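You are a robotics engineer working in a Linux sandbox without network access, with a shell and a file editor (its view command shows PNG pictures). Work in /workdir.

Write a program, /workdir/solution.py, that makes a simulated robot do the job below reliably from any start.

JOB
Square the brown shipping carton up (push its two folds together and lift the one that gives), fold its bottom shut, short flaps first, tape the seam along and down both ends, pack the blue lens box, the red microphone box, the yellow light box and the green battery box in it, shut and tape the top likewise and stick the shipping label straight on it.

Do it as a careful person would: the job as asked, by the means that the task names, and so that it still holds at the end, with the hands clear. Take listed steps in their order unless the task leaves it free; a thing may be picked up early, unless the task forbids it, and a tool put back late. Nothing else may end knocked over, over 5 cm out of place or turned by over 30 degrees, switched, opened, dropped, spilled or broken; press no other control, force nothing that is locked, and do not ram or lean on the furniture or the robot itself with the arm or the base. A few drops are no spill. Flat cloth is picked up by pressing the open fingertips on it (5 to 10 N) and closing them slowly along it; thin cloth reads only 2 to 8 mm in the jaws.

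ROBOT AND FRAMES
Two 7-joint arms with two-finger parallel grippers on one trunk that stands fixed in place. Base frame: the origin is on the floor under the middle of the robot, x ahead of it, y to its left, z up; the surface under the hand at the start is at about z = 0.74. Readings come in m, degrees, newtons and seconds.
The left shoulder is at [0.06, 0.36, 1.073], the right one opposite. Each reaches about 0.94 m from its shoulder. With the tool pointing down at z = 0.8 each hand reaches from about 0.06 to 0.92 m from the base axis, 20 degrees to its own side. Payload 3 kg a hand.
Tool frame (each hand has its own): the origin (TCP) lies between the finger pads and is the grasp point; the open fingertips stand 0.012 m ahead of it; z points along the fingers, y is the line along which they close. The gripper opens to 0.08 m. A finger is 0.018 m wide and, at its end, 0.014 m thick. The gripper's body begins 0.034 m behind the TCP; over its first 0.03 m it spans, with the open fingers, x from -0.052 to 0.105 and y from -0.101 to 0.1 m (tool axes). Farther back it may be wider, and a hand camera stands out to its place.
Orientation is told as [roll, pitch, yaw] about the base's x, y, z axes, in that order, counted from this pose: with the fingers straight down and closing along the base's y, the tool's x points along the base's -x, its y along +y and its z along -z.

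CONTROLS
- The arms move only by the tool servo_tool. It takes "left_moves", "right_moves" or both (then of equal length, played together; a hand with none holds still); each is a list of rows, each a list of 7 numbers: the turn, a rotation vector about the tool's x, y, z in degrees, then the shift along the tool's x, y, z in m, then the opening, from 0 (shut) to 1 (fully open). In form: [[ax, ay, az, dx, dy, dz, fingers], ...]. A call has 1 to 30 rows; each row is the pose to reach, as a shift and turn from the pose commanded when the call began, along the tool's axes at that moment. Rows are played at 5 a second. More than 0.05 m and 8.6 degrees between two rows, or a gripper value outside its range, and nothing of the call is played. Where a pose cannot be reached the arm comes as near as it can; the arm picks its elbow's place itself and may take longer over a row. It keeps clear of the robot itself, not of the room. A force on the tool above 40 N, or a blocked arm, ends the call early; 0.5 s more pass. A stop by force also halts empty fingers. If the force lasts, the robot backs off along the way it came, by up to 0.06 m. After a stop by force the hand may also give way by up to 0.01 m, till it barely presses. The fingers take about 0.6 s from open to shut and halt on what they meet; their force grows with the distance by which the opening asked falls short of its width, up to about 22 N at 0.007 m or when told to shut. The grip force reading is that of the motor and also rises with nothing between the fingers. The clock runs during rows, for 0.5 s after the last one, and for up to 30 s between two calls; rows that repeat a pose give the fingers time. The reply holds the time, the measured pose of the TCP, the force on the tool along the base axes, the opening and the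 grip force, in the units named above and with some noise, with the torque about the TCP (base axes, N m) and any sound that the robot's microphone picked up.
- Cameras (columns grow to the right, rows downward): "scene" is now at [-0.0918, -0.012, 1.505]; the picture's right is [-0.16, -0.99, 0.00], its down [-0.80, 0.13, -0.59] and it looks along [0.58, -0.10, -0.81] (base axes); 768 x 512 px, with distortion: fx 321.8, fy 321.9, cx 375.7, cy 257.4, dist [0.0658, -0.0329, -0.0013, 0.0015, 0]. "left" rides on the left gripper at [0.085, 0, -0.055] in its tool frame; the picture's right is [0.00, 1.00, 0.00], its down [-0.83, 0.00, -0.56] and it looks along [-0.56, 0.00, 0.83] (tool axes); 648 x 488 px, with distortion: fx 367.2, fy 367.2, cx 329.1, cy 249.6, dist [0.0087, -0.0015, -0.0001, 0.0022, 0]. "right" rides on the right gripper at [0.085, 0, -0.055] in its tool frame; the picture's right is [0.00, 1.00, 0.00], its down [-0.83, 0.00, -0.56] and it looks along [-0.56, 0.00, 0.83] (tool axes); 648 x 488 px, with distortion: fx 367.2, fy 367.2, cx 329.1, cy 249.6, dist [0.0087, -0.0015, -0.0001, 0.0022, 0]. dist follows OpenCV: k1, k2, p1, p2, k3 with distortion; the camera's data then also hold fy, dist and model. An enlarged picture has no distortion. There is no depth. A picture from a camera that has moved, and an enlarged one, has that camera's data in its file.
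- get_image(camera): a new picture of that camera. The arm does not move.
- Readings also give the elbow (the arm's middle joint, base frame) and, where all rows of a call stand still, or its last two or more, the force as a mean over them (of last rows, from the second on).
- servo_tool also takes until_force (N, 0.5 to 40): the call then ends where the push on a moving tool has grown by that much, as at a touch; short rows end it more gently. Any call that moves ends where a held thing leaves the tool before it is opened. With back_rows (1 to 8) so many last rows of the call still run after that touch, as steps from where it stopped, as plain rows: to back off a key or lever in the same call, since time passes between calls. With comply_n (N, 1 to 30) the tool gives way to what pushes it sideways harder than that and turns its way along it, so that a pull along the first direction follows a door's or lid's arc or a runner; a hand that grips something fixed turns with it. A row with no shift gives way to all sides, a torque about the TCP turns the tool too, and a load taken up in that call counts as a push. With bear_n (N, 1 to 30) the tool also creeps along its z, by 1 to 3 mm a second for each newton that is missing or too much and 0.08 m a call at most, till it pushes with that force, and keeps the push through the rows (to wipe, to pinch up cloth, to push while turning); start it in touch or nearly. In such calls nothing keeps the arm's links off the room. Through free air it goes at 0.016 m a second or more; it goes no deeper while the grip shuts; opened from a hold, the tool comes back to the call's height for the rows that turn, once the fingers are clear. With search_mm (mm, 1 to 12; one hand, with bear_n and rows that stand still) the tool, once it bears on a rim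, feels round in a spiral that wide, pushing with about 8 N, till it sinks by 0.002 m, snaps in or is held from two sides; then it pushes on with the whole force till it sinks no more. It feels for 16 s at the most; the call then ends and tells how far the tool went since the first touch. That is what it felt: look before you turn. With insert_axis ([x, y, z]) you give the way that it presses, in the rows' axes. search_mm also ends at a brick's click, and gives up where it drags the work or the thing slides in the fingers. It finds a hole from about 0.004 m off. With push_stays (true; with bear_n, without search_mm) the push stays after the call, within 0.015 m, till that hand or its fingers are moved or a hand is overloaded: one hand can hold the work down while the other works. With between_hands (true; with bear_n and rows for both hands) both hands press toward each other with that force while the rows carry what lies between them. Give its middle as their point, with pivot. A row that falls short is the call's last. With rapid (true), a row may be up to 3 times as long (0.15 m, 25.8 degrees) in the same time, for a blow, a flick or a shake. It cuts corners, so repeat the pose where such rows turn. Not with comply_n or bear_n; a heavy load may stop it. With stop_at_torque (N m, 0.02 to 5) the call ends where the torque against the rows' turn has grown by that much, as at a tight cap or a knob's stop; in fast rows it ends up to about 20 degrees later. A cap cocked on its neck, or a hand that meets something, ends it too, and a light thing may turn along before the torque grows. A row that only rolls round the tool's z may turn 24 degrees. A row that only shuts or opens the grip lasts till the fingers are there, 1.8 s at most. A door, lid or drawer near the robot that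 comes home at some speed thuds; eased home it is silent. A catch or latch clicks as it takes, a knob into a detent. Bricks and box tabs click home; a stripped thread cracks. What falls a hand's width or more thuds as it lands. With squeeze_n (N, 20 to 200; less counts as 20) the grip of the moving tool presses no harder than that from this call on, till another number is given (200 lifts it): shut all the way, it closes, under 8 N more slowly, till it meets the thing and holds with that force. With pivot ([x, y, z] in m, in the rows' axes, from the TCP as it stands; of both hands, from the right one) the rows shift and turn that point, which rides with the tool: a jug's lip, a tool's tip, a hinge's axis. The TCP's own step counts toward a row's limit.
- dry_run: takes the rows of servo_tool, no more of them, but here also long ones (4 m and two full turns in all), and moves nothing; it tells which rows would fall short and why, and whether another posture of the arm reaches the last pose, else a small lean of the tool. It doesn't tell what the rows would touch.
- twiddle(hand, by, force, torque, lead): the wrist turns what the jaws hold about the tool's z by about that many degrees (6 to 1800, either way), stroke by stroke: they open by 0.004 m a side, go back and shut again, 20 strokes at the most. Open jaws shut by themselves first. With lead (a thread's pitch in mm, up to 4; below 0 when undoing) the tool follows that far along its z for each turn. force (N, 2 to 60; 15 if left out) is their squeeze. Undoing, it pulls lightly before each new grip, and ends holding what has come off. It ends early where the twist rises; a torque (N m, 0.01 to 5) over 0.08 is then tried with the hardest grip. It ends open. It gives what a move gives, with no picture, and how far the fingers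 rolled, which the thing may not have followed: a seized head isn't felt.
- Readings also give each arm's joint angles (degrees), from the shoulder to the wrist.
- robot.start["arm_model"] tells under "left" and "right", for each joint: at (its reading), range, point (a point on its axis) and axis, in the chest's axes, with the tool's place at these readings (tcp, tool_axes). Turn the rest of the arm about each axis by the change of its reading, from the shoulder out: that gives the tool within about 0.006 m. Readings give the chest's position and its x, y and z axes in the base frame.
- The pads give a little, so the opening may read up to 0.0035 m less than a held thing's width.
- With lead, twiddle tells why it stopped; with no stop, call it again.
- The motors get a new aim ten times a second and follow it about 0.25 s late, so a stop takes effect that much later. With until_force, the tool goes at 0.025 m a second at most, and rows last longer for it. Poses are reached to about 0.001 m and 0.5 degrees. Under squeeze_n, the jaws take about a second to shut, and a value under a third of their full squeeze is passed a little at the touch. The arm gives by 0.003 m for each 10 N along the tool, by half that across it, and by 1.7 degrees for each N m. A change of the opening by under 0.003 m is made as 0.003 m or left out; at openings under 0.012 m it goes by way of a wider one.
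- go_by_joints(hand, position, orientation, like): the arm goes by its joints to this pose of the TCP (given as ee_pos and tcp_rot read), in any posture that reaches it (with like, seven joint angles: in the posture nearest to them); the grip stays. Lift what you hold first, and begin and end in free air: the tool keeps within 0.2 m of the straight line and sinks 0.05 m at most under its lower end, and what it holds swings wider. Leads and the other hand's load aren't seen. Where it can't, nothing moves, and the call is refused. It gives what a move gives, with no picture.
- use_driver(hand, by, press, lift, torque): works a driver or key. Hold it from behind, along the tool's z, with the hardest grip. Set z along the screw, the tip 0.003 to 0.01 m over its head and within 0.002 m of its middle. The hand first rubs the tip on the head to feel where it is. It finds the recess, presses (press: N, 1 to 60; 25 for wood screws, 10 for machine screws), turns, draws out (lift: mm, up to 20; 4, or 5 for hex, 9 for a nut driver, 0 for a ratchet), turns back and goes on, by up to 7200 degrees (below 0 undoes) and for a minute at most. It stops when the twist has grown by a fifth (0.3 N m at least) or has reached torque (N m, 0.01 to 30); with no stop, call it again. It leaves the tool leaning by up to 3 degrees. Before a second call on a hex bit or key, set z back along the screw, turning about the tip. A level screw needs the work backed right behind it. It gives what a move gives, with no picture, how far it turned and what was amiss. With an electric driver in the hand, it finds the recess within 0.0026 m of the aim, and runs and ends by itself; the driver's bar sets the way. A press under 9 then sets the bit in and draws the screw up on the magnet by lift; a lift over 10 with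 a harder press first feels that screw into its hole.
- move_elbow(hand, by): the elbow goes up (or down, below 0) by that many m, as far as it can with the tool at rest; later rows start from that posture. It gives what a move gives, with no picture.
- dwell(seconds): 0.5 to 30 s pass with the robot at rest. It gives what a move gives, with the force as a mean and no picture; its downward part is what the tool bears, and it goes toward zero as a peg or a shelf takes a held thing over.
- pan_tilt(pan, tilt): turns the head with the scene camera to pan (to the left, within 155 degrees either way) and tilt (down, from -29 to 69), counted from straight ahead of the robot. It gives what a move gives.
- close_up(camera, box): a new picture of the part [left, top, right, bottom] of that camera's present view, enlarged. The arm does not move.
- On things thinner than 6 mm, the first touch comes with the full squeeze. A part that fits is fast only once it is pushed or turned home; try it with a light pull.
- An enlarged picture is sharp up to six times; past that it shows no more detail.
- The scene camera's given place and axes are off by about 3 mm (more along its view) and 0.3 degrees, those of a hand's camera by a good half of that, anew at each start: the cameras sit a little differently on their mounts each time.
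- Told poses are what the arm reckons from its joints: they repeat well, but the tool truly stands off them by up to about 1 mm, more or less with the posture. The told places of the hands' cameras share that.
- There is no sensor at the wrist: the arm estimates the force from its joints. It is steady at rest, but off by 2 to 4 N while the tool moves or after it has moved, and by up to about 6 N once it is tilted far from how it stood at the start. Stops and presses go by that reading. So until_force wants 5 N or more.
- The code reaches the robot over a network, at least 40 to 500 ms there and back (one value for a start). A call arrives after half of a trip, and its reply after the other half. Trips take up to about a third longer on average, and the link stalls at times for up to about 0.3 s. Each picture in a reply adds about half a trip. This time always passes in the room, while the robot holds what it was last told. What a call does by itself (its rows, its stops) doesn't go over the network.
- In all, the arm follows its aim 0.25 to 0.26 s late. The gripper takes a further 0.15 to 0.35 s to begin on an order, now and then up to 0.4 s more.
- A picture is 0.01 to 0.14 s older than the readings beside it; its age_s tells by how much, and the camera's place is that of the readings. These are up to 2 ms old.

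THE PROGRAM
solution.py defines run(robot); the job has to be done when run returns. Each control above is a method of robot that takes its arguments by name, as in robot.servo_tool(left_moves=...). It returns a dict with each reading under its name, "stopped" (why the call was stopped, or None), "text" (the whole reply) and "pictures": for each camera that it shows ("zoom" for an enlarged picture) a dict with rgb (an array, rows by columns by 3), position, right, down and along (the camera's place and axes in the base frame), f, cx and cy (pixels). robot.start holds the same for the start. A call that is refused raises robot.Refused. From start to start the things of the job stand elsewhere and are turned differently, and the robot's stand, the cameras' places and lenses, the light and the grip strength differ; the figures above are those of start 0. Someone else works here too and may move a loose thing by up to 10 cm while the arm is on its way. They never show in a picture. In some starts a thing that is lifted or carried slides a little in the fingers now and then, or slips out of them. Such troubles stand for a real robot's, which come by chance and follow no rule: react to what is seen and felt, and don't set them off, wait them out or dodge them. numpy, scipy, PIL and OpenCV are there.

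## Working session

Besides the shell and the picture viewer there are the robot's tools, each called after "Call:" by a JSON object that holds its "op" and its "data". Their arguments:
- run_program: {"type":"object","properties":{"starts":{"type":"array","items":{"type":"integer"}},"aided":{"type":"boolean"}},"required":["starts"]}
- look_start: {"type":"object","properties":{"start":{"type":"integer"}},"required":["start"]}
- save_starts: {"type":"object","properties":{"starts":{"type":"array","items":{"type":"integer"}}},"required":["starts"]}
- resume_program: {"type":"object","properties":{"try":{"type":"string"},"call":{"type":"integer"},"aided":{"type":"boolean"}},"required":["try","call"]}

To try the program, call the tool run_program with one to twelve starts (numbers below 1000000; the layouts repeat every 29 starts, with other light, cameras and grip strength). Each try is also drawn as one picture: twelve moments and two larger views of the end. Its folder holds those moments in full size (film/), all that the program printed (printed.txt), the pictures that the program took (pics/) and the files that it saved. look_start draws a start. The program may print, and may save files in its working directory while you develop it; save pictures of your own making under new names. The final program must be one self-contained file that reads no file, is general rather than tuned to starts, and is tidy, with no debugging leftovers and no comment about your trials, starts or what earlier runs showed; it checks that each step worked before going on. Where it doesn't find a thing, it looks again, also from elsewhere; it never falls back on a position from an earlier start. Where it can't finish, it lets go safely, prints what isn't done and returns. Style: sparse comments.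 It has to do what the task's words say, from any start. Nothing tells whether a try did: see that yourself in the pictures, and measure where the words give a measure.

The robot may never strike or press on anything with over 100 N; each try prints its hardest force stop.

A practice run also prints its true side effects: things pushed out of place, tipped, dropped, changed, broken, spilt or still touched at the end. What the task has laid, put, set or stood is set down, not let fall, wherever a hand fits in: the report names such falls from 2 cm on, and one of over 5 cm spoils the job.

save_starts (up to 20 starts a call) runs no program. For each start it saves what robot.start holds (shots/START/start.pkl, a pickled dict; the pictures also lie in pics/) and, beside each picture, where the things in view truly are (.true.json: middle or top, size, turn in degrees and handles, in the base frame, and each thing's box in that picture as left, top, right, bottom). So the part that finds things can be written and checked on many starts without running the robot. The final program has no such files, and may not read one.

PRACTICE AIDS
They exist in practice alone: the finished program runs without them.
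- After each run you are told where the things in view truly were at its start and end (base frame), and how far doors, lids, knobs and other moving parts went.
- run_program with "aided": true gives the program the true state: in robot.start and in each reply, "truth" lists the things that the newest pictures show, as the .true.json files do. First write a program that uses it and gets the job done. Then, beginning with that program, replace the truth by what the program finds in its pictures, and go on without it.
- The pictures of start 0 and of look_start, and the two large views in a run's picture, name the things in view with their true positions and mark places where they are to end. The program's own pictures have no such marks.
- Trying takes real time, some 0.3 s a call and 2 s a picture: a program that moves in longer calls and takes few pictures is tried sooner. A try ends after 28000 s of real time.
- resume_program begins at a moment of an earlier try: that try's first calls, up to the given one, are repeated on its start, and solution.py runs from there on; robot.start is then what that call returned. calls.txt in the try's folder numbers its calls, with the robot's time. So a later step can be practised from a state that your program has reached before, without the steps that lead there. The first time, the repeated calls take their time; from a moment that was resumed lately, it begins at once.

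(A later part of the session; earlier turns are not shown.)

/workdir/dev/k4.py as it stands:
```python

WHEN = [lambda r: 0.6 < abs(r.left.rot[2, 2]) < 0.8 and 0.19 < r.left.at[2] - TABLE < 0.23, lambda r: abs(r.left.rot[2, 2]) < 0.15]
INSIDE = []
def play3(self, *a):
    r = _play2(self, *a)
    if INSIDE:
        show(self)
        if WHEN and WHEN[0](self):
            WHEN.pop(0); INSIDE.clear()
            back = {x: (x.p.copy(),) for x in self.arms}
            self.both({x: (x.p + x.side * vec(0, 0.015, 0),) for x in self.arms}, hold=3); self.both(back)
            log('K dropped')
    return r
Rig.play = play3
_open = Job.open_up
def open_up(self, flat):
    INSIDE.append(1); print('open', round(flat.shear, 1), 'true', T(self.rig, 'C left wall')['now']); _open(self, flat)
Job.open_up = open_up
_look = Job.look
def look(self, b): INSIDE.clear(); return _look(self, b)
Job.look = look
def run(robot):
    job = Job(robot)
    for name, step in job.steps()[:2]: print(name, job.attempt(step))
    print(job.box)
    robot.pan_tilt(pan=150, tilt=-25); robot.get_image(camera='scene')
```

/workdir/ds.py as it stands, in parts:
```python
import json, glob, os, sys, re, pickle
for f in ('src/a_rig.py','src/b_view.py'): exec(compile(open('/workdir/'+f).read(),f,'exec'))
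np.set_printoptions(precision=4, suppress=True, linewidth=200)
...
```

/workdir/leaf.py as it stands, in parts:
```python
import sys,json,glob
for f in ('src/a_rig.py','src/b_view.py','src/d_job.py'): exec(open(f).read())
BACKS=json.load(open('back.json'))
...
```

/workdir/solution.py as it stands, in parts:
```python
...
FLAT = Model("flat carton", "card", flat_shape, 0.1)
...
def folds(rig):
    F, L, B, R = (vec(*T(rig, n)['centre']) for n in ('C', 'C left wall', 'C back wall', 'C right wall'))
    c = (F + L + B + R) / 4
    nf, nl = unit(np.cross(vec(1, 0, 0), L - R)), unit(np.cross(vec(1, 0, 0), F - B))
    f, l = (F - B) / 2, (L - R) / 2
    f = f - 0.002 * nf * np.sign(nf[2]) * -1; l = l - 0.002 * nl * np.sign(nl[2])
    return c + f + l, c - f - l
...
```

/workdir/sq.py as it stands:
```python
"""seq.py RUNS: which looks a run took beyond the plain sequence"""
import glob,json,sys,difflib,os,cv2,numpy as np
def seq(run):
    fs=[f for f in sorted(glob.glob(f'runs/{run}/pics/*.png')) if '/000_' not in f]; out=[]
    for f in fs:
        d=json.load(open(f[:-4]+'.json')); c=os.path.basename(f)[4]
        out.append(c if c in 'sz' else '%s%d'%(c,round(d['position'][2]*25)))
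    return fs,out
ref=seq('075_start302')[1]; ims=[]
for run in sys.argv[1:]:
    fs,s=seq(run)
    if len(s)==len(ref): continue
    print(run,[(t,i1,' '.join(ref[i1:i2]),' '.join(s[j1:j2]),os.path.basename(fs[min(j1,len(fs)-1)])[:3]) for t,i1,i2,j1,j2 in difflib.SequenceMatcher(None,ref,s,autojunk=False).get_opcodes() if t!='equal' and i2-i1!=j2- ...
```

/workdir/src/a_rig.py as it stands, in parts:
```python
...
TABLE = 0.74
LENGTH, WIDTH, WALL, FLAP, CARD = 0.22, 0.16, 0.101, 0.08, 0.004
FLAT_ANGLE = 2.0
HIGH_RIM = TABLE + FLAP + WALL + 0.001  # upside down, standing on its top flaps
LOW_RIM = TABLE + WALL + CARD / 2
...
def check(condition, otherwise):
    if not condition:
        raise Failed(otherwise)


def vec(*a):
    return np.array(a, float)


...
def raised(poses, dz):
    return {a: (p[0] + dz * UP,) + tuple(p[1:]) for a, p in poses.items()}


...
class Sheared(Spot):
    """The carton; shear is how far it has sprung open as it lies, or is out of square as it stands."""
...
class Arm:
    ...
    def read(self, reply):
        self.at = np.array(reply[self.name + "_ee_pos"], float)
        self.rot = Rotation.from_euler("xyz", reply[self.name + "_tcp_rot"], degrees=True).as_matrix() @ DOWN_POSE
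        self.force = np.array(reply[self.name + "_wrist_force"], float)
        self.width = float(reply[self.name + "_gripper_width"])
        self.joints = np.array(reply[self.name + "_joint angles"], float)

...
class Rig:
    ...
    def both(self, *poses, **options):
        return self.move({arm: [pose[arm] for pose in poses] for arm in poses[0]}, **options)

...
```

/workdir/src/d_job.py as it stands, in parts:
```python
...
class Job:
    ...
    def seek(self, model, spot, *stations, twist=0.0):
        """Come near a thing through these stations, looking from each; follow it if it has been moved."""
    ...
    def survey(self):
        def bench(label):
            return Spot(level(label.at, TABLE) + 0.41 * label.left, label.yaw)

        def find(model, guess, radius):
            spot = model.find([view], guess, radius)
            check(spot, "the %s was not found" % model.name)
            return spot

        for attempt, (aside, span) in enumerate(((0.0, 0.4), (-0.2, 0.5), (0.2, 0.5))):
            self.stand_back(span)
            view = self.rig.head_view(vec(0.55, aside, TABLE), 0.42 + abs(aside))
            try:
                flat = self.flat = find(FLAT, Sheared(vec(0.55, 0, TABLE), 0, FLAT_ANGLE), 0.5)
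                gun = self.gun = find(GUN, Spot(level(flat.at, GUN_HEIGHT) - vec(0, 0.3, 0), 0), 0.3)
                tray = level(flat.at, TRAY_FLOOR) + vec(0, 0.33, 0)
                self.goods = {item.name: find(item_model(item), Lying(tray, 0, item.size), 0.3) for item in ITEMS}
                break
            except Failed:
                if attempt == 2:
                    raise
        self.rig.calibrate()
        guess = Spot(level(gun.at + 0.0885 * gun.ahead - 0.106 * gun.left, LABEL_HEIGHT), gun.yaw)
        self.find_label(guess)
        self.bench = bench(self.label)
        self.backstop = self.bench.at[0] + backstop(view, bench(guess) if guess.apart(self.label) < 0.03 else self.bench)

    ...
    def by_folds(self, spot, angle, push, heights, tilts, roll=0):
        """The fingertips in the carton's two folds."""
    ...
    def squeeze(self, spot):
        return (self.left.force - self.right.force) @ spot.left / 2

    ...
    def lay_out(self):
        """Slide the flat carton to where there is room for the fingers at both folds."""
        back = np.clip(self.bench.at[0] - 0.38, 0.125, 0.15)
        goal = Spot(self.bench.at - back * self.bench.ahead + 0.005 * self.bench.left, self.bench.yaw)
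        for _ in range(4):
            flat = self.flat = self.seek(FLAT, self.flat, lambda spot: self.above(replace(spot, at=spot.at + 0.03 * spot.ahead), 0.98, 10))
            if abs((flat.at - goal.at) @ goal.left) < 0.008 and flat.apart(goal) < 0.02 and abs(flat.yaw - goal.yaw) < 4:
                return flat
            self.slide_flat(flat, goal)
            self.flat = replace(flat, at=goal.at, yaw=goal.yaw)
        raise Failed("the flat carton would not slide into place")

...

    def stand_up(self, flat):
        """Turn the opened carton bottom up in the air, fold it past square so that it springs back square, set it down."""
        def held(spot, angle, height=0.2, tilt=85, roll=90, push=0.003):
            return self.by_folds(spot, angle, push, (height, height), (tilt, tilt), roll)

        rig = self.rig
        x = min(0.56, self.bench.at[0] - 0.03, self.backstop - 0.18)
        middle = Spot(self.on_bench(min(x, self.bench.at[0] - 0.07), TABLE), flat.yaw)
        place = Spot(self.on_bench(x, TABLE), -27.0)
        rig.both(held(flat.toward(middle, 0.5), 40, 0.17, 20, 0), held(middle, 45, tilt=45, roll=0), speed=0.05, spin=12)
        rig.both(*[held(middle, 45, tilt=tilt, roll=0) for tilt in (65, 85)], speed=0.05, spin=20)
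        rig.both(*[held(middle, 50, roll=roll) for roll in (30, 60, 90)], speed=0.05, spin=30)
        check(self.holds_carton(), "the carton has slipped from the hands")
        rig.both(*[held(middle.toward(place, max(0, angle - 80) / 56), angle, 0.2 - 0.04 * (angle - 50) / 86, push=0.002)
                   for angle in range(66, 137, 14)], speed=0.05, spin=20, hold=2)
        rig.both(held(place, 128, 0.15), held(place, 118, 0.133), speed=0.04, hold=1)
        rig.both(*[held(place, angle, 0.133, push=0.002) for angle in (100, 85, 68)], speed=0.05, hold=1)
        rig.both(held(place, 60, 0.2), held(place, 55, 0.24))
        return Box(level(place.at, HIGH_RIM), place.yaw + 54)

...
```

Call:
{"op": "run_program", "data": {"starts": [333,335,326], "aided": true}}

```text
start 333: the program ran to its end; ended at 198 s after 108 calls; force stops 0; side effects: none; picture: runs/098_start333/film.png
truly, at the start (base frame, m): brown shipping carton middle [0.447, 0.134, 0.742], turned -88.0 degrees; blue lens box middle [0.508, 0.437, 0.766], turned -86.0 degrees; brown shipping carton inside top [0.402, 0.132, 0.823], turned -88.0 degrees; red microphone box middle [0.482, 0.349, 0.76], turned -2.0 degrees; yellow light box middle [0.375, 0.439, 0.759], turned 3.0 degrees; green battery box middle [0.358, 0.349, 0.758], turned -5.0 degrees; shipping label middle [0.5, -0.347, 0.825], turned -90.0 degrees; shallow goods tray middle [0.43, 0.395, 0.747], turned -90.0 degrees; carton leaflet middle [0.813, 0.099, 0.873], turned -90.0 degrees; brown shipping carton back top flap middle [0.545, -0.022, 0.751], turned to 0.0 degrees (shut 90.0, open 0.0); brown shipping carton front top flap middle [0.538, 0.138, 0.742], turned to 0.0 degrees (shut 90.0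, open 0.0); brown shipping carton left top flap middle [0.533, 0.168, 0.748], turned to 0.0 degrees (shut 90.0, open 0.0); brown shipping carton back wall middle [0.454, -0.026, 0.751], turned to 178.0 degrees (shut 90.0, open 0.0); brown shipping carton left wall middle [0.446, 0.164, 0.748], turned to 2.0 degrees (shut 90.0, open 0.0); brown shipping carton back bottom flap middle [0.362, -0.03, 0.751], turned to 0.0 degrees (shut 90.0, open 0.0); red tape gun middle [0.44, -0.223, 0.779], turned 0.0 degrees
truly, at the end (base frame, m): brown shipping carton middle [0.43, 0.138, 0.871], turned -155.0 degrees; blue lens box middle [0.508, 0.437, 0.766], turned -86.0 degrees; brown shipping carton inside top [0.465, 0.064, 0.916], turned -155.0 degrees; red microphone box middle [0.482, 0.349, 0.76], turned -2.0 degrees; yellow light box middle [0.375, 0.439, 0.759], turned 3.0 degrees; green battery box middle [0.358, 0.349, 0.758], turned -5.0 degrees; shipping label middle [0.5, -0.347, 0.825], turned -90.0 degrees; brown shipping carton front bottom flap middle [0.43, 0.138, 0.963], turned to 0.2 degrees (shut 90.0, open 0.0); brown shipping carton back bottom flap middle [0.508, -0.006, 0.963], turned to -0.5 degrees (shut 90.0, open 0.0); brown shipping carton right bottom flap middle [0.368, 0.018, 0.959], turned to 0.8 degrees (shut 90.0, open 0.0); brown shipping carton back wall middle [0.508, -0.006, 0.871], turned to 86.8 degrees (shut 90.0, open 0.0); brown shipping carton left bottom flap middle [0.57, 0.113, 0.959], turned to 0.1 degrees (shut 90.0, open 0.0); brown shipping carton right wall middle [0.368, 0.018, 0.871], turned to 93.2 degrees (shut 90.0, open 0.0); brown shipping carton left wall middle [0.57, 0.114, 0.871], turned to 93.2 degrees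 (shut 90.0, open 0.0); brown shipping carton front top flap middle [0.43, 0.138, 0.78], turned to -0.0 degrees (shut 90.0, open 0.0); brown shipping carton back top flap middle [0.508, -0.007, 0.78], turned to -0.7 degrees (shut 90.0, open 0.0)
truly, parts that move: brown shipping carton back top flap turns from 90 (shut) to 0 (open) degrees: 0 at the start, -0.9 to 0 on the way, -0.7 at the end; brown shipping carton front top flap turns from 90 (shut) to 0 (open) degrees: 0 at the start, 0 to 0.3 on the way, -0 at the end; brown shipping carton left top flap turns from 90 (shut) to 0 (open) degrees: 0 at the start, 0 to 0.4 on the way, 0.2 at the end; brown shipping carton back wall turns from 90 (shut) to 0 (open) degrees: 178 at the start, 45 to 178 on the way, 86.8 at the end; brown shipping carton left wall turns from 90 (shut) to 0 (open) degrees: 2 at the start, 2 to 135 on the way, 93.2 at the end; brown shipping carton back bottom flap turns from 90 (shut) to 0 (open) degrees: 0 at the start, -0.5 to 0.1 on the way, -0.5 at the end; brown shipping carton right top flap turns from 90 (shut) to 0 (open) degrees: -0 at the start, -0 to 1 on the way, 0.9 at the end; brown shipping carton right bottom flap turns from 90 (shut) to 0 (open) degrees: -0 at the start, -0 to 1 on the way, 0.8 at the end
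finding the things None
open 1.2 true 2.0
failed: the carton has slipped from the hands
open 1.2 true 2.0
failed: the carton has slipped from the hands
open 1.4 true 2.0
squaring the carton up None
Box(at=array([0.4691, 0.0668, 0.922 ]), yaw=np.float64(25.477026541889302), shear=np.float64(2.8950391483103646), flaps=(0.0, 0.0, 0.0, 0.0))

start 335: the program ran to its end; ended at 180 s after 112 calls; force stops 0; side effects: none; picture: runs/098_start335/film.png
truly, at the start (base frame, m): brown shipping carton middle [0.552, 0.038, 0.742], turned -83.0 degrees; blue lens box middle [0.657, 0.324, 0.766], turned -91.0 degrees; brown shipping carton inside top [0.508, 0.032, 0.823], turned -83.0 degrees; red microphone box middle [0.624, 0.238, 0.76], turned -7.0 degrees; yellow light box middle [0.525, 0.337, 0.759], turned -2.0 degrees; green battery box middle [0.5, 0.249, 0.758], turned -10.0 degrees; shipping label middle [0.583, -0.457, 0.825], turned -95.0 degrees; brown shipping carton back top flap middle [0.663, -0.109, 0.751], turned to 0.0 degrees (shut 90.0, open 0.0); red tape gun middle [0.533, -0.328, 0.779], turned -5.0 degrees; brown shipping carton back wall middle [0.573, -0.121, 0.751], turned to 178.0 degrees (shut 90.0, open 0.0); brown shipping carton back bottom flap middle [0.482, -0.133, 0.751], turned to 0.0 degrees (shut 90.0, open 0.0); label feeder middle [0.609, -0.459, 0.787], turned -95.0 degrees; shallow goods tray middle [0.576, 0.289, 0.747], turned -95.0 degrees; packing tool board middle [0.528, -0.39, 0.745], turned -95.0 degrees; brown shipping carton front top flap middle [0.643, 0.05, 0.742], turned to 0.0 degrees (shut 90.0, open 0.0); carton leaflet middle [0.887, 0.034, 0.873], turned -79.0 degrees
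truly, at the end (base frame, m): brown shipping carton middle [0.52, 0.031, 0.871], turned -155.0 degrees; blue lens box middle [0.657, 0.324, 0.766], turned -91.0 degrees; brown shipping carton inside top [0.555, -0.042, 0.916], turned -155.0 degrees; red microphone box middle [0.624, 0.238, 0.76], turned -7.0 degrees; yellow light box middle [0.525, 0.337, 0.759], turned -2.0 degrees; green battery box middle [0.5, 0.249, 0.758], turned -10.0 degrees; shipping label middle [0.583, -0.457, 0.825], turned -95.0 degrees; brown shipping carton front bottom flap middle [0.52, 0.031, 0.963], turned to 0.1 degrees (shut 90.0, open 0.0); brown shipping carton back bottom flap middle [0.596, -0.113, 0.963], turned to 0.3 degrees (shut 90.0, open 0.0); brown shipping carton right bottom flap middle [0.457, -0.089, 0.959], turned to 0.1 degrees (shut 90.0, open 0.0); brown shipping carton back wall middle [0.596, -0.114, 0.871], turned to 87.6 degrees (shut 90.0, open 0.0); brown shipping carton left bottom flap middle [0.659, 0.007, 0.959], turned to 0.2 degrees (shut 90.0, open 0.0); brown shipping carton right wall middle [0.457, -0.089, 0.871], turned to 92.4 degrees (shut 90.0, open 0.0); brown shipping carton left wall middle [0.659, 0.007, 0.871], turned to 92.4 degrees (shut 90.0, open 0.0); brown shipping carton front top flap middle [0.52, 0.031, 0.78], turned to 0.2 degrees (shut 90.0, open 0.0); brown shipping carton back top flap middle [0.596, -0.113, 0.78], turned to 0.2 degrees (shut 90.0, open 0.0)
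truly, parts that move: brown shipping carton back top flap turns from 90 (shut) to 0 (open) degrees: 0 at the start, 0 to 0.2 on the way, 0.2 at the end; brown shipping carton back wall turns from 90 (shut) to 0 (open) degrees: 178 at the start, 45 to 178 on the way, 87.6 at the end; brown shipping carton back bottom flap turns from 90 (shut) to 0 (open) degrees: 0 at the start, 0 to 0.3 on the way, 0.3 at the end; brown shipping carton front top flap turns from 90 (shut) to 0 (open) degrees: 0 at the start, 0 to 0.2 on the way, 0.2 at the end; brown shipping carton left wall turns from 90 (shut) to 0 (open) degrees: 2 at the start, 2 to 135 on the way, 92.4 at the end; brown shipping carton left bottom flap turns from 90 (shut) to 0 (open) degrees: 0 at the start, 0 to 0.6 on the way, 0.2 at the end; brown shipping carton right wall turns from 90 (shut) to 0 (open) degrees: 2 at the start, 2 to 135 on the way, 92.4 at the end; brown shipping carton right bottom flap turns from 90 (shut) to 0 (open) degrees: -0 at the start, -0 to 0.1 on the way, 0.1 at the end
finding the things None
open 1.4 true 2.0
failed: the carton has slipped from the hands
open 1.3 true 2.0
failed: the carton has slipped from the hands
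open 1.5 true 2.0
squaring the carton up None
Box(at=array([ 0.5572, -0.0403,  0.922 ]), yaw=np.float64(25.33110086426703), shear=np.float64(2.192187318915301), flaps=(0.0, 0.0, 0.0, 0.0))

start 326: the program ran to its end; ended at 175 s after 108 calls; force stops 0; side effects: none; picture: runs/098_start326/film.png
truly, at the start (base frame, m): brown shipping carton middle [0.457, 0.182, 0.742], turned -81.0 degrees; blue lens box middle [0.558, 0.487, 0.766], turned -86.0 degrees; brown shipping carton inside top [0.413, 0.175, 0.823], turned -81.0 degrees; red microphone box middle [0.532, 0.399, 0.76], turned -2.0 degrees; yellow light box middle [0.425, 0.489, 0.759], turned 3.0 degrees; green battery box middle [0.408, 0.399, 0.758], turned -5.0 degrees; shipping label middle [0.55, -0.297, 0.825], turned -90.0 degrees; carton leaflet middle [0.79, 0.056, 0.873], turned -89.0 degrees; brown shipping carton back top flap middle [0.572, 0.038, 0.751], turned to 0.0 degrees (shut 90.0, open 0.0); shallow goods tray middle [0.48, 0.445, 0.747], turned -90.0 degrees; red tape gun middle [0.49, -0.173, 0.779], turned 0.0 degrees; brown shipping carton back wall middle [0.481, 0.024, 0.751], turned to 178.0 degrees (shut 90.0, open 0.0); brown shipping carton left bottom flap middle [0.366, 0.198, 0.748], turned to 0.0 degrees (shut 90.0, open 0.0); brown shipping carton left wall middle [0.453, 0.212, 0.748], turned to 2.0 degrees (shut 90.0, open 0.0); brown shipping carton front top flap middle [0.547, 0.196, 0.742], turned to 0.0 degrees (shut 90.0, open 0.0); brown shipping carton front bottom flap middle [0.367, 0.168, 0.742], turned to 0.0 degrees (shut 90.0, open 0.0)
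truly, at the end (base frame, m): brown shipping carton middle [0.481, 0.188, 0.871], turned -155.0 degrees; blue lens box middle [0.558, 0.487, 0.766], turned -86.0 degrees; brown shipping carton inside top [0.516, 0.114, 0.916], turned -155.0 degrees; red microphone box middle [0.532, 0.399, 0.76], turned -2.0 degrees; yellow light box middle [0.425, 0.489, 0.759], turned 3.0 degrees; green battery box middle [0.408, 0.399, 0.758], turned -5.0 degrees; shipping label middle [0.55, -0.297, 0.825], turned -90.0 degrees; brown shipping carton front bottom flap middle [0.481, 0.188, 0.963], turned to 0.1 degrees (shut 90.0, open 0.0); brown shipping carton back bottom flap middle [0.557, 0.042, 0.963], turned to 0.0 degrees (shut 90.0, open 0.0); brown shipping carton back wall middle [0.557, 0.042, 0.871], turned to 87.8 degrees (shut 90.0, open 0.0); brown shipping carton right bottom flap middle [0.418, 0.068, 0.959], turned to 0.3 degrees (shut 90.0, open 0.0); brown shipping carton left bottom flap middle [0.62, 0.163, 0.959], turned to 0.2 degrees (shut 90.0, open 0.0); brown shipping carton right wall middle [0.418, 0.067, 0.871], turned to 92.2 degrees (shut 90.0, open 0.0); brown shipping carton left wall middle [0.62, 0.163, 0.871], turned to 92.2 degrees (shut 90.0, open 0.0); brown shipping carton front top flap middle [0.481, 0.188, 0.78], turned to 0.1 degrees (shut 90.0, open 0.0); brown shipping carton back top flap middle [0.556, 0.043, 0.78], turned to 0.3 degrees (shut 90.0, open 0.0)
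truly, parts that move: brown shipping carton back top flap turns from 90 (shut) to 0 (open) degrees: 0 at the start, 0 to 0.3 on the way, 0.3 at the end; brown shipping carton back wall turns from 90 (shut) to 0 (open) degrees: 178 at the start, 45 to 178 on the way, 87.8 at the end; brown shipping carton left bottom flap turns from 90 (shut) to 0 (open) degrees: 0 at the start, 0 to 0.5 on the way, 0.2 at the end; brown shipping carton left wall turns from 90 (shut) to 0 (open) degrees: 2 at the start, 2 to 135 on the way, 92.2 at the end; brown shipping carton front top flap turns from 90 (shut) to 0 (open) degrees: 0 at the start, 0 to 0.3 on the way, 0.1 at the end; brown shipping carton front bottom flap turns from 90 (shut) to 0 (open) degrees: 0 at the start, -0.2 to 0.1 on the way, 0.1 at the end; brown shipping carton left top flap turns from 90 (shut) to 0 (open) degrees: 0 at the start, 0 to 0.4 on the way, 0.2 at the end; brown shipping carton right wall turns from 90 (shut) to 0 (open) degrees: 2 at the start, 2 to 135 on the way, 92.2 at the end
finding the things None
open 2.3 true 2.0
failed: the carton has slipped from the hands
open 2.4 true 2.0
failed: the carton has slipped from the hands
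open 2.5 true 2.0
squaring the carton up None
Box(at=array([0.5188, 0.1157, 0.922 ]), yaw=np.float64(25.166185427424338), shear=np.float64(2.1534915255543314), flaps=(0.0, 0.0, 0.0, 0.0))
```

```bash
cd /workdir && for s in 333 335 326; do echo == $s; grep '^K\|SEE flat\|FAILED' runs/098_start$s/log.txt | cut -c1-130| tail -n +9; done
```

```text
== 333
K a36.5 sq5.0  | l h129.5 tilt10 out-1.0 up-0.2 | r h120.5 tilt10 out-0.2 up-0.3
K a47.6 sq3.9  | l h200.3 tilt45 out0.4 up-0.2 | r h200.7 tilt45 out0.2 up-0.8
K dropped
   FAILED the carton has slipped from the hands
   SEE flat carton 0.88 from guess [52. -8. -0.] err [ 1.4  0.5 -0. ] 3.7
   SEE flat carton 0.89 from guess [0. 0. 0.] err [1.4 0.9 0.1] 3.2
   SEE flat carton 1.00 from guess [1. 0. 0.] err [0.9 1.  0. ] 1.2
K a2.0 sq0.4  | l h33.1 tilt4 out-9.5 up-28.8 | r h37.9 tilt8 out-7.0 up-28.7
K a2.0 sq0.6  | l h2.6 tilt4 out-8.9 up1.7 | r h8.0 tilt8 out-7.1 up1.2
K a2.0 sq23.8  | l h3.2 tilt3 out0.0 up1.3 | r h7.6 tilt9 out-0.2 up0.9
K a6.4 sq22.6  | l h22.0 tilt4 out0.0 up0.8 | r h6.2 tilt9 out-0.0 up1.6
K a32.6 sq3.6  | l h88.9 tilt4 out-0.6 up0.4 | r h30.4 tilt0 out-0.9 up1.3
K a36.5 sq3.1  | l h129.1 tilt10 out-0.2 up0.2 | r h119.8 tilt10 out0.0 up0.4
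K a46.7 sq2.8  | l h199.6 tilt45 out0.9 up-0.0 | r h200.1 tilt45 out0.8 up-0.7
K a49.8 sq2.9  | l h200.6 tilt85 out-0.6 up-1.7 | r h199.9 tilt85 out-0.9 up-2.3
K dropped
   FAILED the carton has slipped from the hands
   SEE flat carton 0.85 from guess [49.  5.  0.] err [ 0.1  0.5 -0.8] 7.3
   SEE flat carton 0.90 from guess [0. 0. 0.] err [ 0.2  0.8 -0.6] 7.3
   SEE flat carton 1.00 from guess [2. 1. 0.] err [1.4 0.8 0.1] 1.4
K a2.0 sq1.4  | l h33.0 tilt4 out-8.5 up-29.5 | r h38.4 tilt8 out-7.1 up-28.9
K a2.0 sq1.1  | l h3.1 tilt4 out-8.4 up0.4 | r h8.1 tilt8 out-6.7 up1.4
K a2.0 sq24.7  | l h3.2 tilt3 out-0.4 up1.3 | r h7.7 tilt9 out0.2 up0.8
K a6.5 sq22.7  | l h22.0 tilt3 out0.5 up1.5 | r h6.4 tilt9 out-0.4 up1.2
K a32.6 sq2.9  | l h88.8 tilt4 out-0.5 up0.5 | r h30.1 tilt0 out-1.0 up1.5
K a36.9 sq2.5  | l h129.2 tilt10 out-0.8 up0.1 | r h119.7 tilt10 out0.1 up0.5
K a47.3 sq2.8  | l h200.4 tilt45 out-0.2 up-0.8 | r h199.8 tilt45 out0.6 up-0.4
K a49.6 sq3.1  | l h199.9 tilt85 out-1.3 up-2.0 | r h200.3 tilt85 out-1.5 up-1.7
K a54.1 sq3.8  | l h199.5 tilt90 out0.3 up0.7 | r h199.7 tilt90 out0.4 up1.5
K a135.0 sq10.6  | l h158.9 tilt90 out1.5 up-0.2 | r h158.5 tilt90 out-1.8 up-0.8
K a121.0 sq0.9  | l h132.9 tilt90 out1.5 up-1.7 | r h133.2 tilt90 out-2.4 up-0.9
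K a93.2 sq1.2  | l h132.4 tilt90 out-17.9 up-1.4 | r h133.2 tilt90 out-21.6 up-2.2
K a93.2 sq1.6  | l h239.3 tilt90 out-26.5 up-108.3 | r h239.7 tilt90 out-31.0 up-108.7
== 335
K a30.8 sq4.5  | l h89.2 tilt4 out0.4 up1.1 | r h30.2 tilt0 out-1.8 up0.5
K a35.7 sq3.5  | l h129.2 tilt10 out0.9 up0.8 | r h119.7 tilt10 out-0.3 up0.2
K a47.2 sq3.5  | l h200.7 tilt45 out0.2 up-0.6 | r h200.1 tilt45 out-0.6 up-0.2
K dropped
   FAILED the carton has slipped from the hands
   SEE flat carton 0.83 from guess [73. -0. -0.] err [-0.2 -0.4 -0.2] 7.4
   SEE flat carton 0.85 from guess [ 0.  0. -0.] err [ 0.2 -0.2 -0.2] 7.6
   SEE flat carton 1.00 from guess [1. 0. 0.] err [0.  1.  0.3] 1.3
K a2.0 sq0.1  | l h33.2 tilt4 out-9.4 up-29.7 | r h39.0 tilt8 out-7.4 up-29.5
K a2.0 sq0.7  | l h2.7 tilt4 out-9.5 up0.8 | r h8.2 tilt8 out-7.3 up1.3
K a2.0 sq21.3  | l h3.0 tilt4 out0.6 up1.5 | r h7.5 tilt8 out-0.5 up1.0
K a2.0 sq25.4  | l h2.8 tilt3 out0.6 up1.7 | r h7.6 tilt9 out-0.5 up0.9
K a6.2 sq26.0  | l h21.7 tilt3 out0.3 up1.3 | r h6.2 tilt9 out-1.4 up0.8
K a32.6 sq2.2  | l h88.5 tilt4 out-0.0 up-0.2 | r h30.1 tilt0 out-1.5 up0.6
K a36.7 sq2.5  | l h129.3 tilt10 out-0.0 up0.7 | r h119.6 tilt10 out-0.7 up0.3
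K a47.7 sq3.8  | l h200.2 tilt45 out0.5 up-0.4 | r h199.5 tilt45 out-0.2 up-0.9
K a49.5 sq3.5  | l h199.7 tilt85 out-0.5 up-2.1 | r h199.3 tilt85 out-2.1 up-1.9
K dropped
   FAILED the carton has slipped from the hands
   SEE flat carton 0.86 from guess [ 83. -10.  -0.] err [ 0.9 -0.3  0.2] 4.3
   SEE flat carton 0.89 from guess [-0.  0.  0.] err [ 0.8 -0.3  0.2] 4.5
   SEE flat carton 1.00 from guess [ 1. -0. -0.] err [ 0.   0.5 -0.1] 1.5
K a2.0 sq-1.5  | l h32.5 tilt4 out-8.5 up-29.0 | r h38.5 tilt8 out-8.0 up-29.0
K a2.0 sq0.1  | l h2.9 tilt4 out-9.2 up0.6 | r h9.2 tilt8 out-8.0 up0.3
K a2.0 sq20.8  | l h2.8 tilt4 out1.2 up1.7 | r h8.2 tilt8 out-0.1 up0.3
K a2.0 sq24.8  | l h2.9 tilt4 out1.2 up1.6 | r h8.1 tilt9 out-0.1 up0.4
K a6.3 sq24.6  | l h22.2 tilt4 out1.0 up1.6 | r h6.1 tilt9 out-0.5 up0.7
K a32.8 sq2.5  | l h88.7 tilt4 out0.8 up0.4 | r h30.4 tilt0 out-1.4 up0.0
K a36.9 sq3.1  | l h130.1 tilt10 out0.7 up-0.1 | r h119.8 tilt10 out-0.6 up0.1
K a47.3 sq1.8  | l h200.7 tilt45 out0.6 up-0.6 | r h200.6 tilt45 out-0.6 up-0.7
K a49.4 sq2.2  | l h200.3 tilt85 out-0.8 up-1.2 | r h200.4 tilt85 out-1.7 up-3.5
K a54.2 sq1.5  | l h200.3 tilt90 out1.7 up0.2 | r h199.5 tilt90 out-0.3 up-1.0
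K a135.0 sq8.1  | l h158.8 tilt90 out1.2 up-2.3 | r h158.8 tilt90 out-2.9 up-2.3
K a120.9 sq1.0  | l h133.3 tilt90 out1.9 up-2.3 | r h132.5 tilt90 out-2.1 up-1.5
K a92.4 sq-1.5  | l h132.9 tilt90 out-17.5 up-1.9 | r h133.1 tilt90 out-21.3 up-2.1
K a92.4 sq0.2  | l h239.5 tilt90 out-26.3 up-108.5 | r h239.4 tilt90 out-29.5 up-108.4
== 326
K a30.5 sq3.3  | l h88.7 tilt4 out-0.2 up0.7 | r h29.0 tilt1 out-1.0 up0.6
K a35.6 sq1.8  | l h129.5 tilt10 out-0.5 up0.3 | r h118.5 tilt10 out-0.4 up0.2
K a47.0 sq1.1  | l h199.9 tilt45 out0.5 up-1.0 | r h199.5 tilt45 out0.1 up0.1
K dropped
   FAILED the carton has slipped from the hands
   SEE flat carton 0.91 from guess [76.  3. -1.] err [0.2 0.1 0. ] 4.6
   SEE flat carton 0.94 from guess [ 0. -0.  0.] err [ 0.4 -0.3  0. ] 5.0
   SEE flat carton 1.00 from guess [1. 0. 0.] err [-0.7  0.3 -0. ] 2.4
K a2.0 sq-0.8  | l h32.6 tilt4 out-8.3 up-29.1 | r h39.1 tilt8 out-8.0 up-29.6
K a2.0 sq-1.1  | l h3.0 tilt4 out-8.3 up0.5 | r h8.4 tilt8 out-8.0 up1.1
K a2.0 sq20.8  | l h3.8 tilt4 out0.8 up0.7 | r h8.0 tilt9 out0.7 up0.5
K a2.0 sq23.9  | l h4.0 tilt4 out0.9 up0.5 | r h7.9 tilt9 out0.7 up0.6
K a6.1 sq23.1  | l h22.6 tilt4 out-0.1 up1.4 | r h5.7 tilt9 out-0.3 up0.4
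K a31.7 sq2.6  | l h89.3 tilt4 out-0.4 up0.4 | r h30.6 tilt0 out-1.1 up0.3
K a36.4 sq1.2  | l h129.9 tilt10 out-0.7 up0.1 | r h120.0 tilt10 out-0.4 up-0.1
K a46.6 sq0.1  | l h200.1 tilt45 out0.3 up-0.8 | r h201.1 tilt45 out-0.4 up-0.9
K a49.5 sq0.1  | l h200.2 tilt85 out-1.0 up-2.8 | r h200.5 tilt85 out-1.5 up-2.4
K dropped
   FAILED the carton has slipped from the hands
   SEE flat carton 0.86 from guess [76. -1.  1.] err [-0.4  0.1  0. ] 7.1
   SEE flat carton 0.89 from guess [ 0. -0. -0.] err [ 0.   0.  -0.1] 7.1
   SEE flat carton 1.00 from guess [1. 0. 1.] err [0.2 0.4 0.4] 2.5
K a2.0 sq-1.4  | l h33.2 tilt4 out-8.3 up-29.7 | r h38.7 tilt8 out-7.4 up-29.2
K a2.0 sq-1.3  | l h2.8 tilt4 out-7.8 up0.7 | r h8.8 tilt8 out-7.5 up0.7
K a2.0 sq20.7  | l h3.1 tilt4 out0.5 up1.4 | r h7.4 tilt9 out-0.2 up1.1
K a2.0 sq25.1  | l h3.6 tilt3 out0.9 up0.9 | r h7.0 tilt9 out0.4 up1.5
K a6.4 sq22.4  | l h22.4 tilt4 out-0.3 up1.4 | r h5.6 tilt9 out-0.6 up1.1
K a32.3 sq1.9  | l h88.8 tilt4 out0.2 up0.0 | r h30.2 tilt0 out-1.2 up1.0
K a36.4 sq0.8  | l h129.2 tilt10 out-0.1 up0.3 | r h119.9 tilt10 out0.2 up-0.5
K a46.6 sq0.4  | l h200.0 tilt45 out0.3 up-0.6 | r h200.0 tilt45 out-0.3 up0.1
K a48.8 sq-1.1  | l h199.9 tilt85 out-1.3 up-1.5 | r h200.0 tilt85 out-1.1 up-2.8
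K a53.8 sq0.0  | l h199.1 tilt90 out0.8 up-0.4 | r h199.4 tilt90 out0.7 up0.3
K a135.0 sq6.2  | l h159.2 tilt90 out1.3 up-0.7 | r h158.8 tilt90 out-2.2 up-2.3
K a120.7 sq-1.1  | l h132.2 tilt90 out1.3 up-1.2 | r h133.2 tilt90 out-2.3 up-2.2
K a92.2 sq-2.0  | l h132.7 tilt90 out-18.8 up-1.7 | r h132.4 tilt90 out-20.3 up-1.4
K a92.2 sq-1.8  | l h239.2 tilt90 out-26.9 up-108.2 | r h239.7 tilt90 out-29.2 up-108.7
```

```bash
cd /workdir && python3 - <<'E'
s=open('src/d_job.py').read()
def rep(a,b):
    global s
    assert s.count(a)==1,(a,s.count(a))
    s=s.replace(a,b)
old=s[s.index("    def open_up(self, flat):"):s.index("    def stand_up(self, flat):")]
new='''    def open_up(self, flat):
        """Push the folds together and lift the left one; each fingertip's edge settles in the notch between two walls."""
        def held(angle, push, left=0.003, right=0.0085, tilts=(4, -8)):
            return self.by_folds(flat, angle, push, (left, right), tilts)

        rig = self.rig
        rig.both(raised(held(0, -0.008), 0.03), slack=0.03)
        rig.both(held(0, -0.008), speed=0.06, hold=1)
        free, push = self.squeeze(flat), 0.0085
        for _ in range(3):
            rig.both(held(0, push), speed=0.012, hold=1)
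            missing = 25 - (self.squeeze(flat) - free)
            if abs(missing) < 2.5:
                break
            push += np.clip(0.0004 * missing, -0.003, 0.003)
        check(missing < 12, "the fingers missed the carton's folds")
        rig.both(held(0, push, 0.023), speed=0.01)
        rig.both(held(10, 0.010, 0.041), held(15, 0.007, 0.061), held(20, 0.005, 0.09, 0.03, (4, 0)), speed=0.025, spin=8)
        rig.both(held(32, 0.003, 0.13, 0.12, (10, 10)), speed=0.025, spin=8, hold=1)
        check(self.squeeze(flat) - free < 15, "the carton did not open")

'''
rep(old,new)
rep('"""Slide the flat carton to where there is room for the fingers at both folds."""','"""Press the carton flat and slide it to where there is room for the fingers at both folds."""')
rep('''        for _ in range(4):
            flat = self.flat = self.seek(FLAT''','''        for sprung in (3, 4, 5, 6):
            flat = self.flat = self.seek(FLAT''')
rep("and abs(flat.yaw - goal.yaw) < 4:","and abs(flat.yaw - goal.yaw) < 4 and flat.shear < sprung:")
rep("Sheared(vec(0.55, 0, TABLE), 0, FLAT_ANGLE)","Sheared(vec(0.55, 0, TABLE), 0, 2)")
open('src/d_job.py','w').write(s)
s=open('src/a_rig.py').read()
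rep("FLAT_ANGLE = 2.0\n","")
open('src/a_rig.py','w').write(s)
E
./final.sh; cp solution.py final_099.py
python3 ends.py 087_start{325,326,327,328,329,330,331,332,334,335,336}; python3 tops.py 087_start{325,326,327,328,329,330,331,332,334,335,336}; python3 sq.py 087_start{325,326,327,328,329,330,331,332,334,335,336}
```

```text
python3.13: No module named pyflakes
1279 solution.py
087_start325 [('insert', 17, '', 'r25', '085'), ('insert', 49, '', 'r25', '286')]
087_start326 [('insert', 17, '', 'r25', '085'), ('insert', 49, '', 'r25', '290')]
087_start327 [('insert', 17, '', 'r25', '090'), ('insert', 49, '', 'r25', '302')]
087_start328 [('insert', 17, '', 'r25', '087'), ('insert', 49, '', 'r25', '287'), ('insert', 59, '', 'r26', '363')]
087_start329 [('insert', 6, '', 'r25 l25', '016'), ('delete', 7, 'l25 r25', '', '052'), ('insert', 17, '', 'r25', '089'), ('insert', 49, '', 'r25', '293')]
087_start330 [('insert', 17, '', 'r25', '088'), ('insert', 49, '', 'r25', '290')]
087_start331 [('insert', 17, '', 'r25', '085'), ('insert', 49, '', 'r25', '292')]
087_start332 [('insert', 6, '', 'r25 l25', '015'), ('delete', 7, 'l25 r25', '', '051'), ('insert', 17, '', 'r25', '087'), ('insert', 49, '', 'r25', '290')]
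087_start334 [('insert', 17, '', 'r25', '087'), ('insert', 49, '', 'r25', '289'), ('insert', 59, '', 'r26', '365')]
087_start335 [('insert', 17, '', 'r25 r25 r22 r21 r22 l28 r28 r25', '083'), ('insert', 49, '', 'r25', '305')]
087_start336 [('insert', 17, '', 'r25', '086'), ('insert', 49, '', 'r25', '292')]
```

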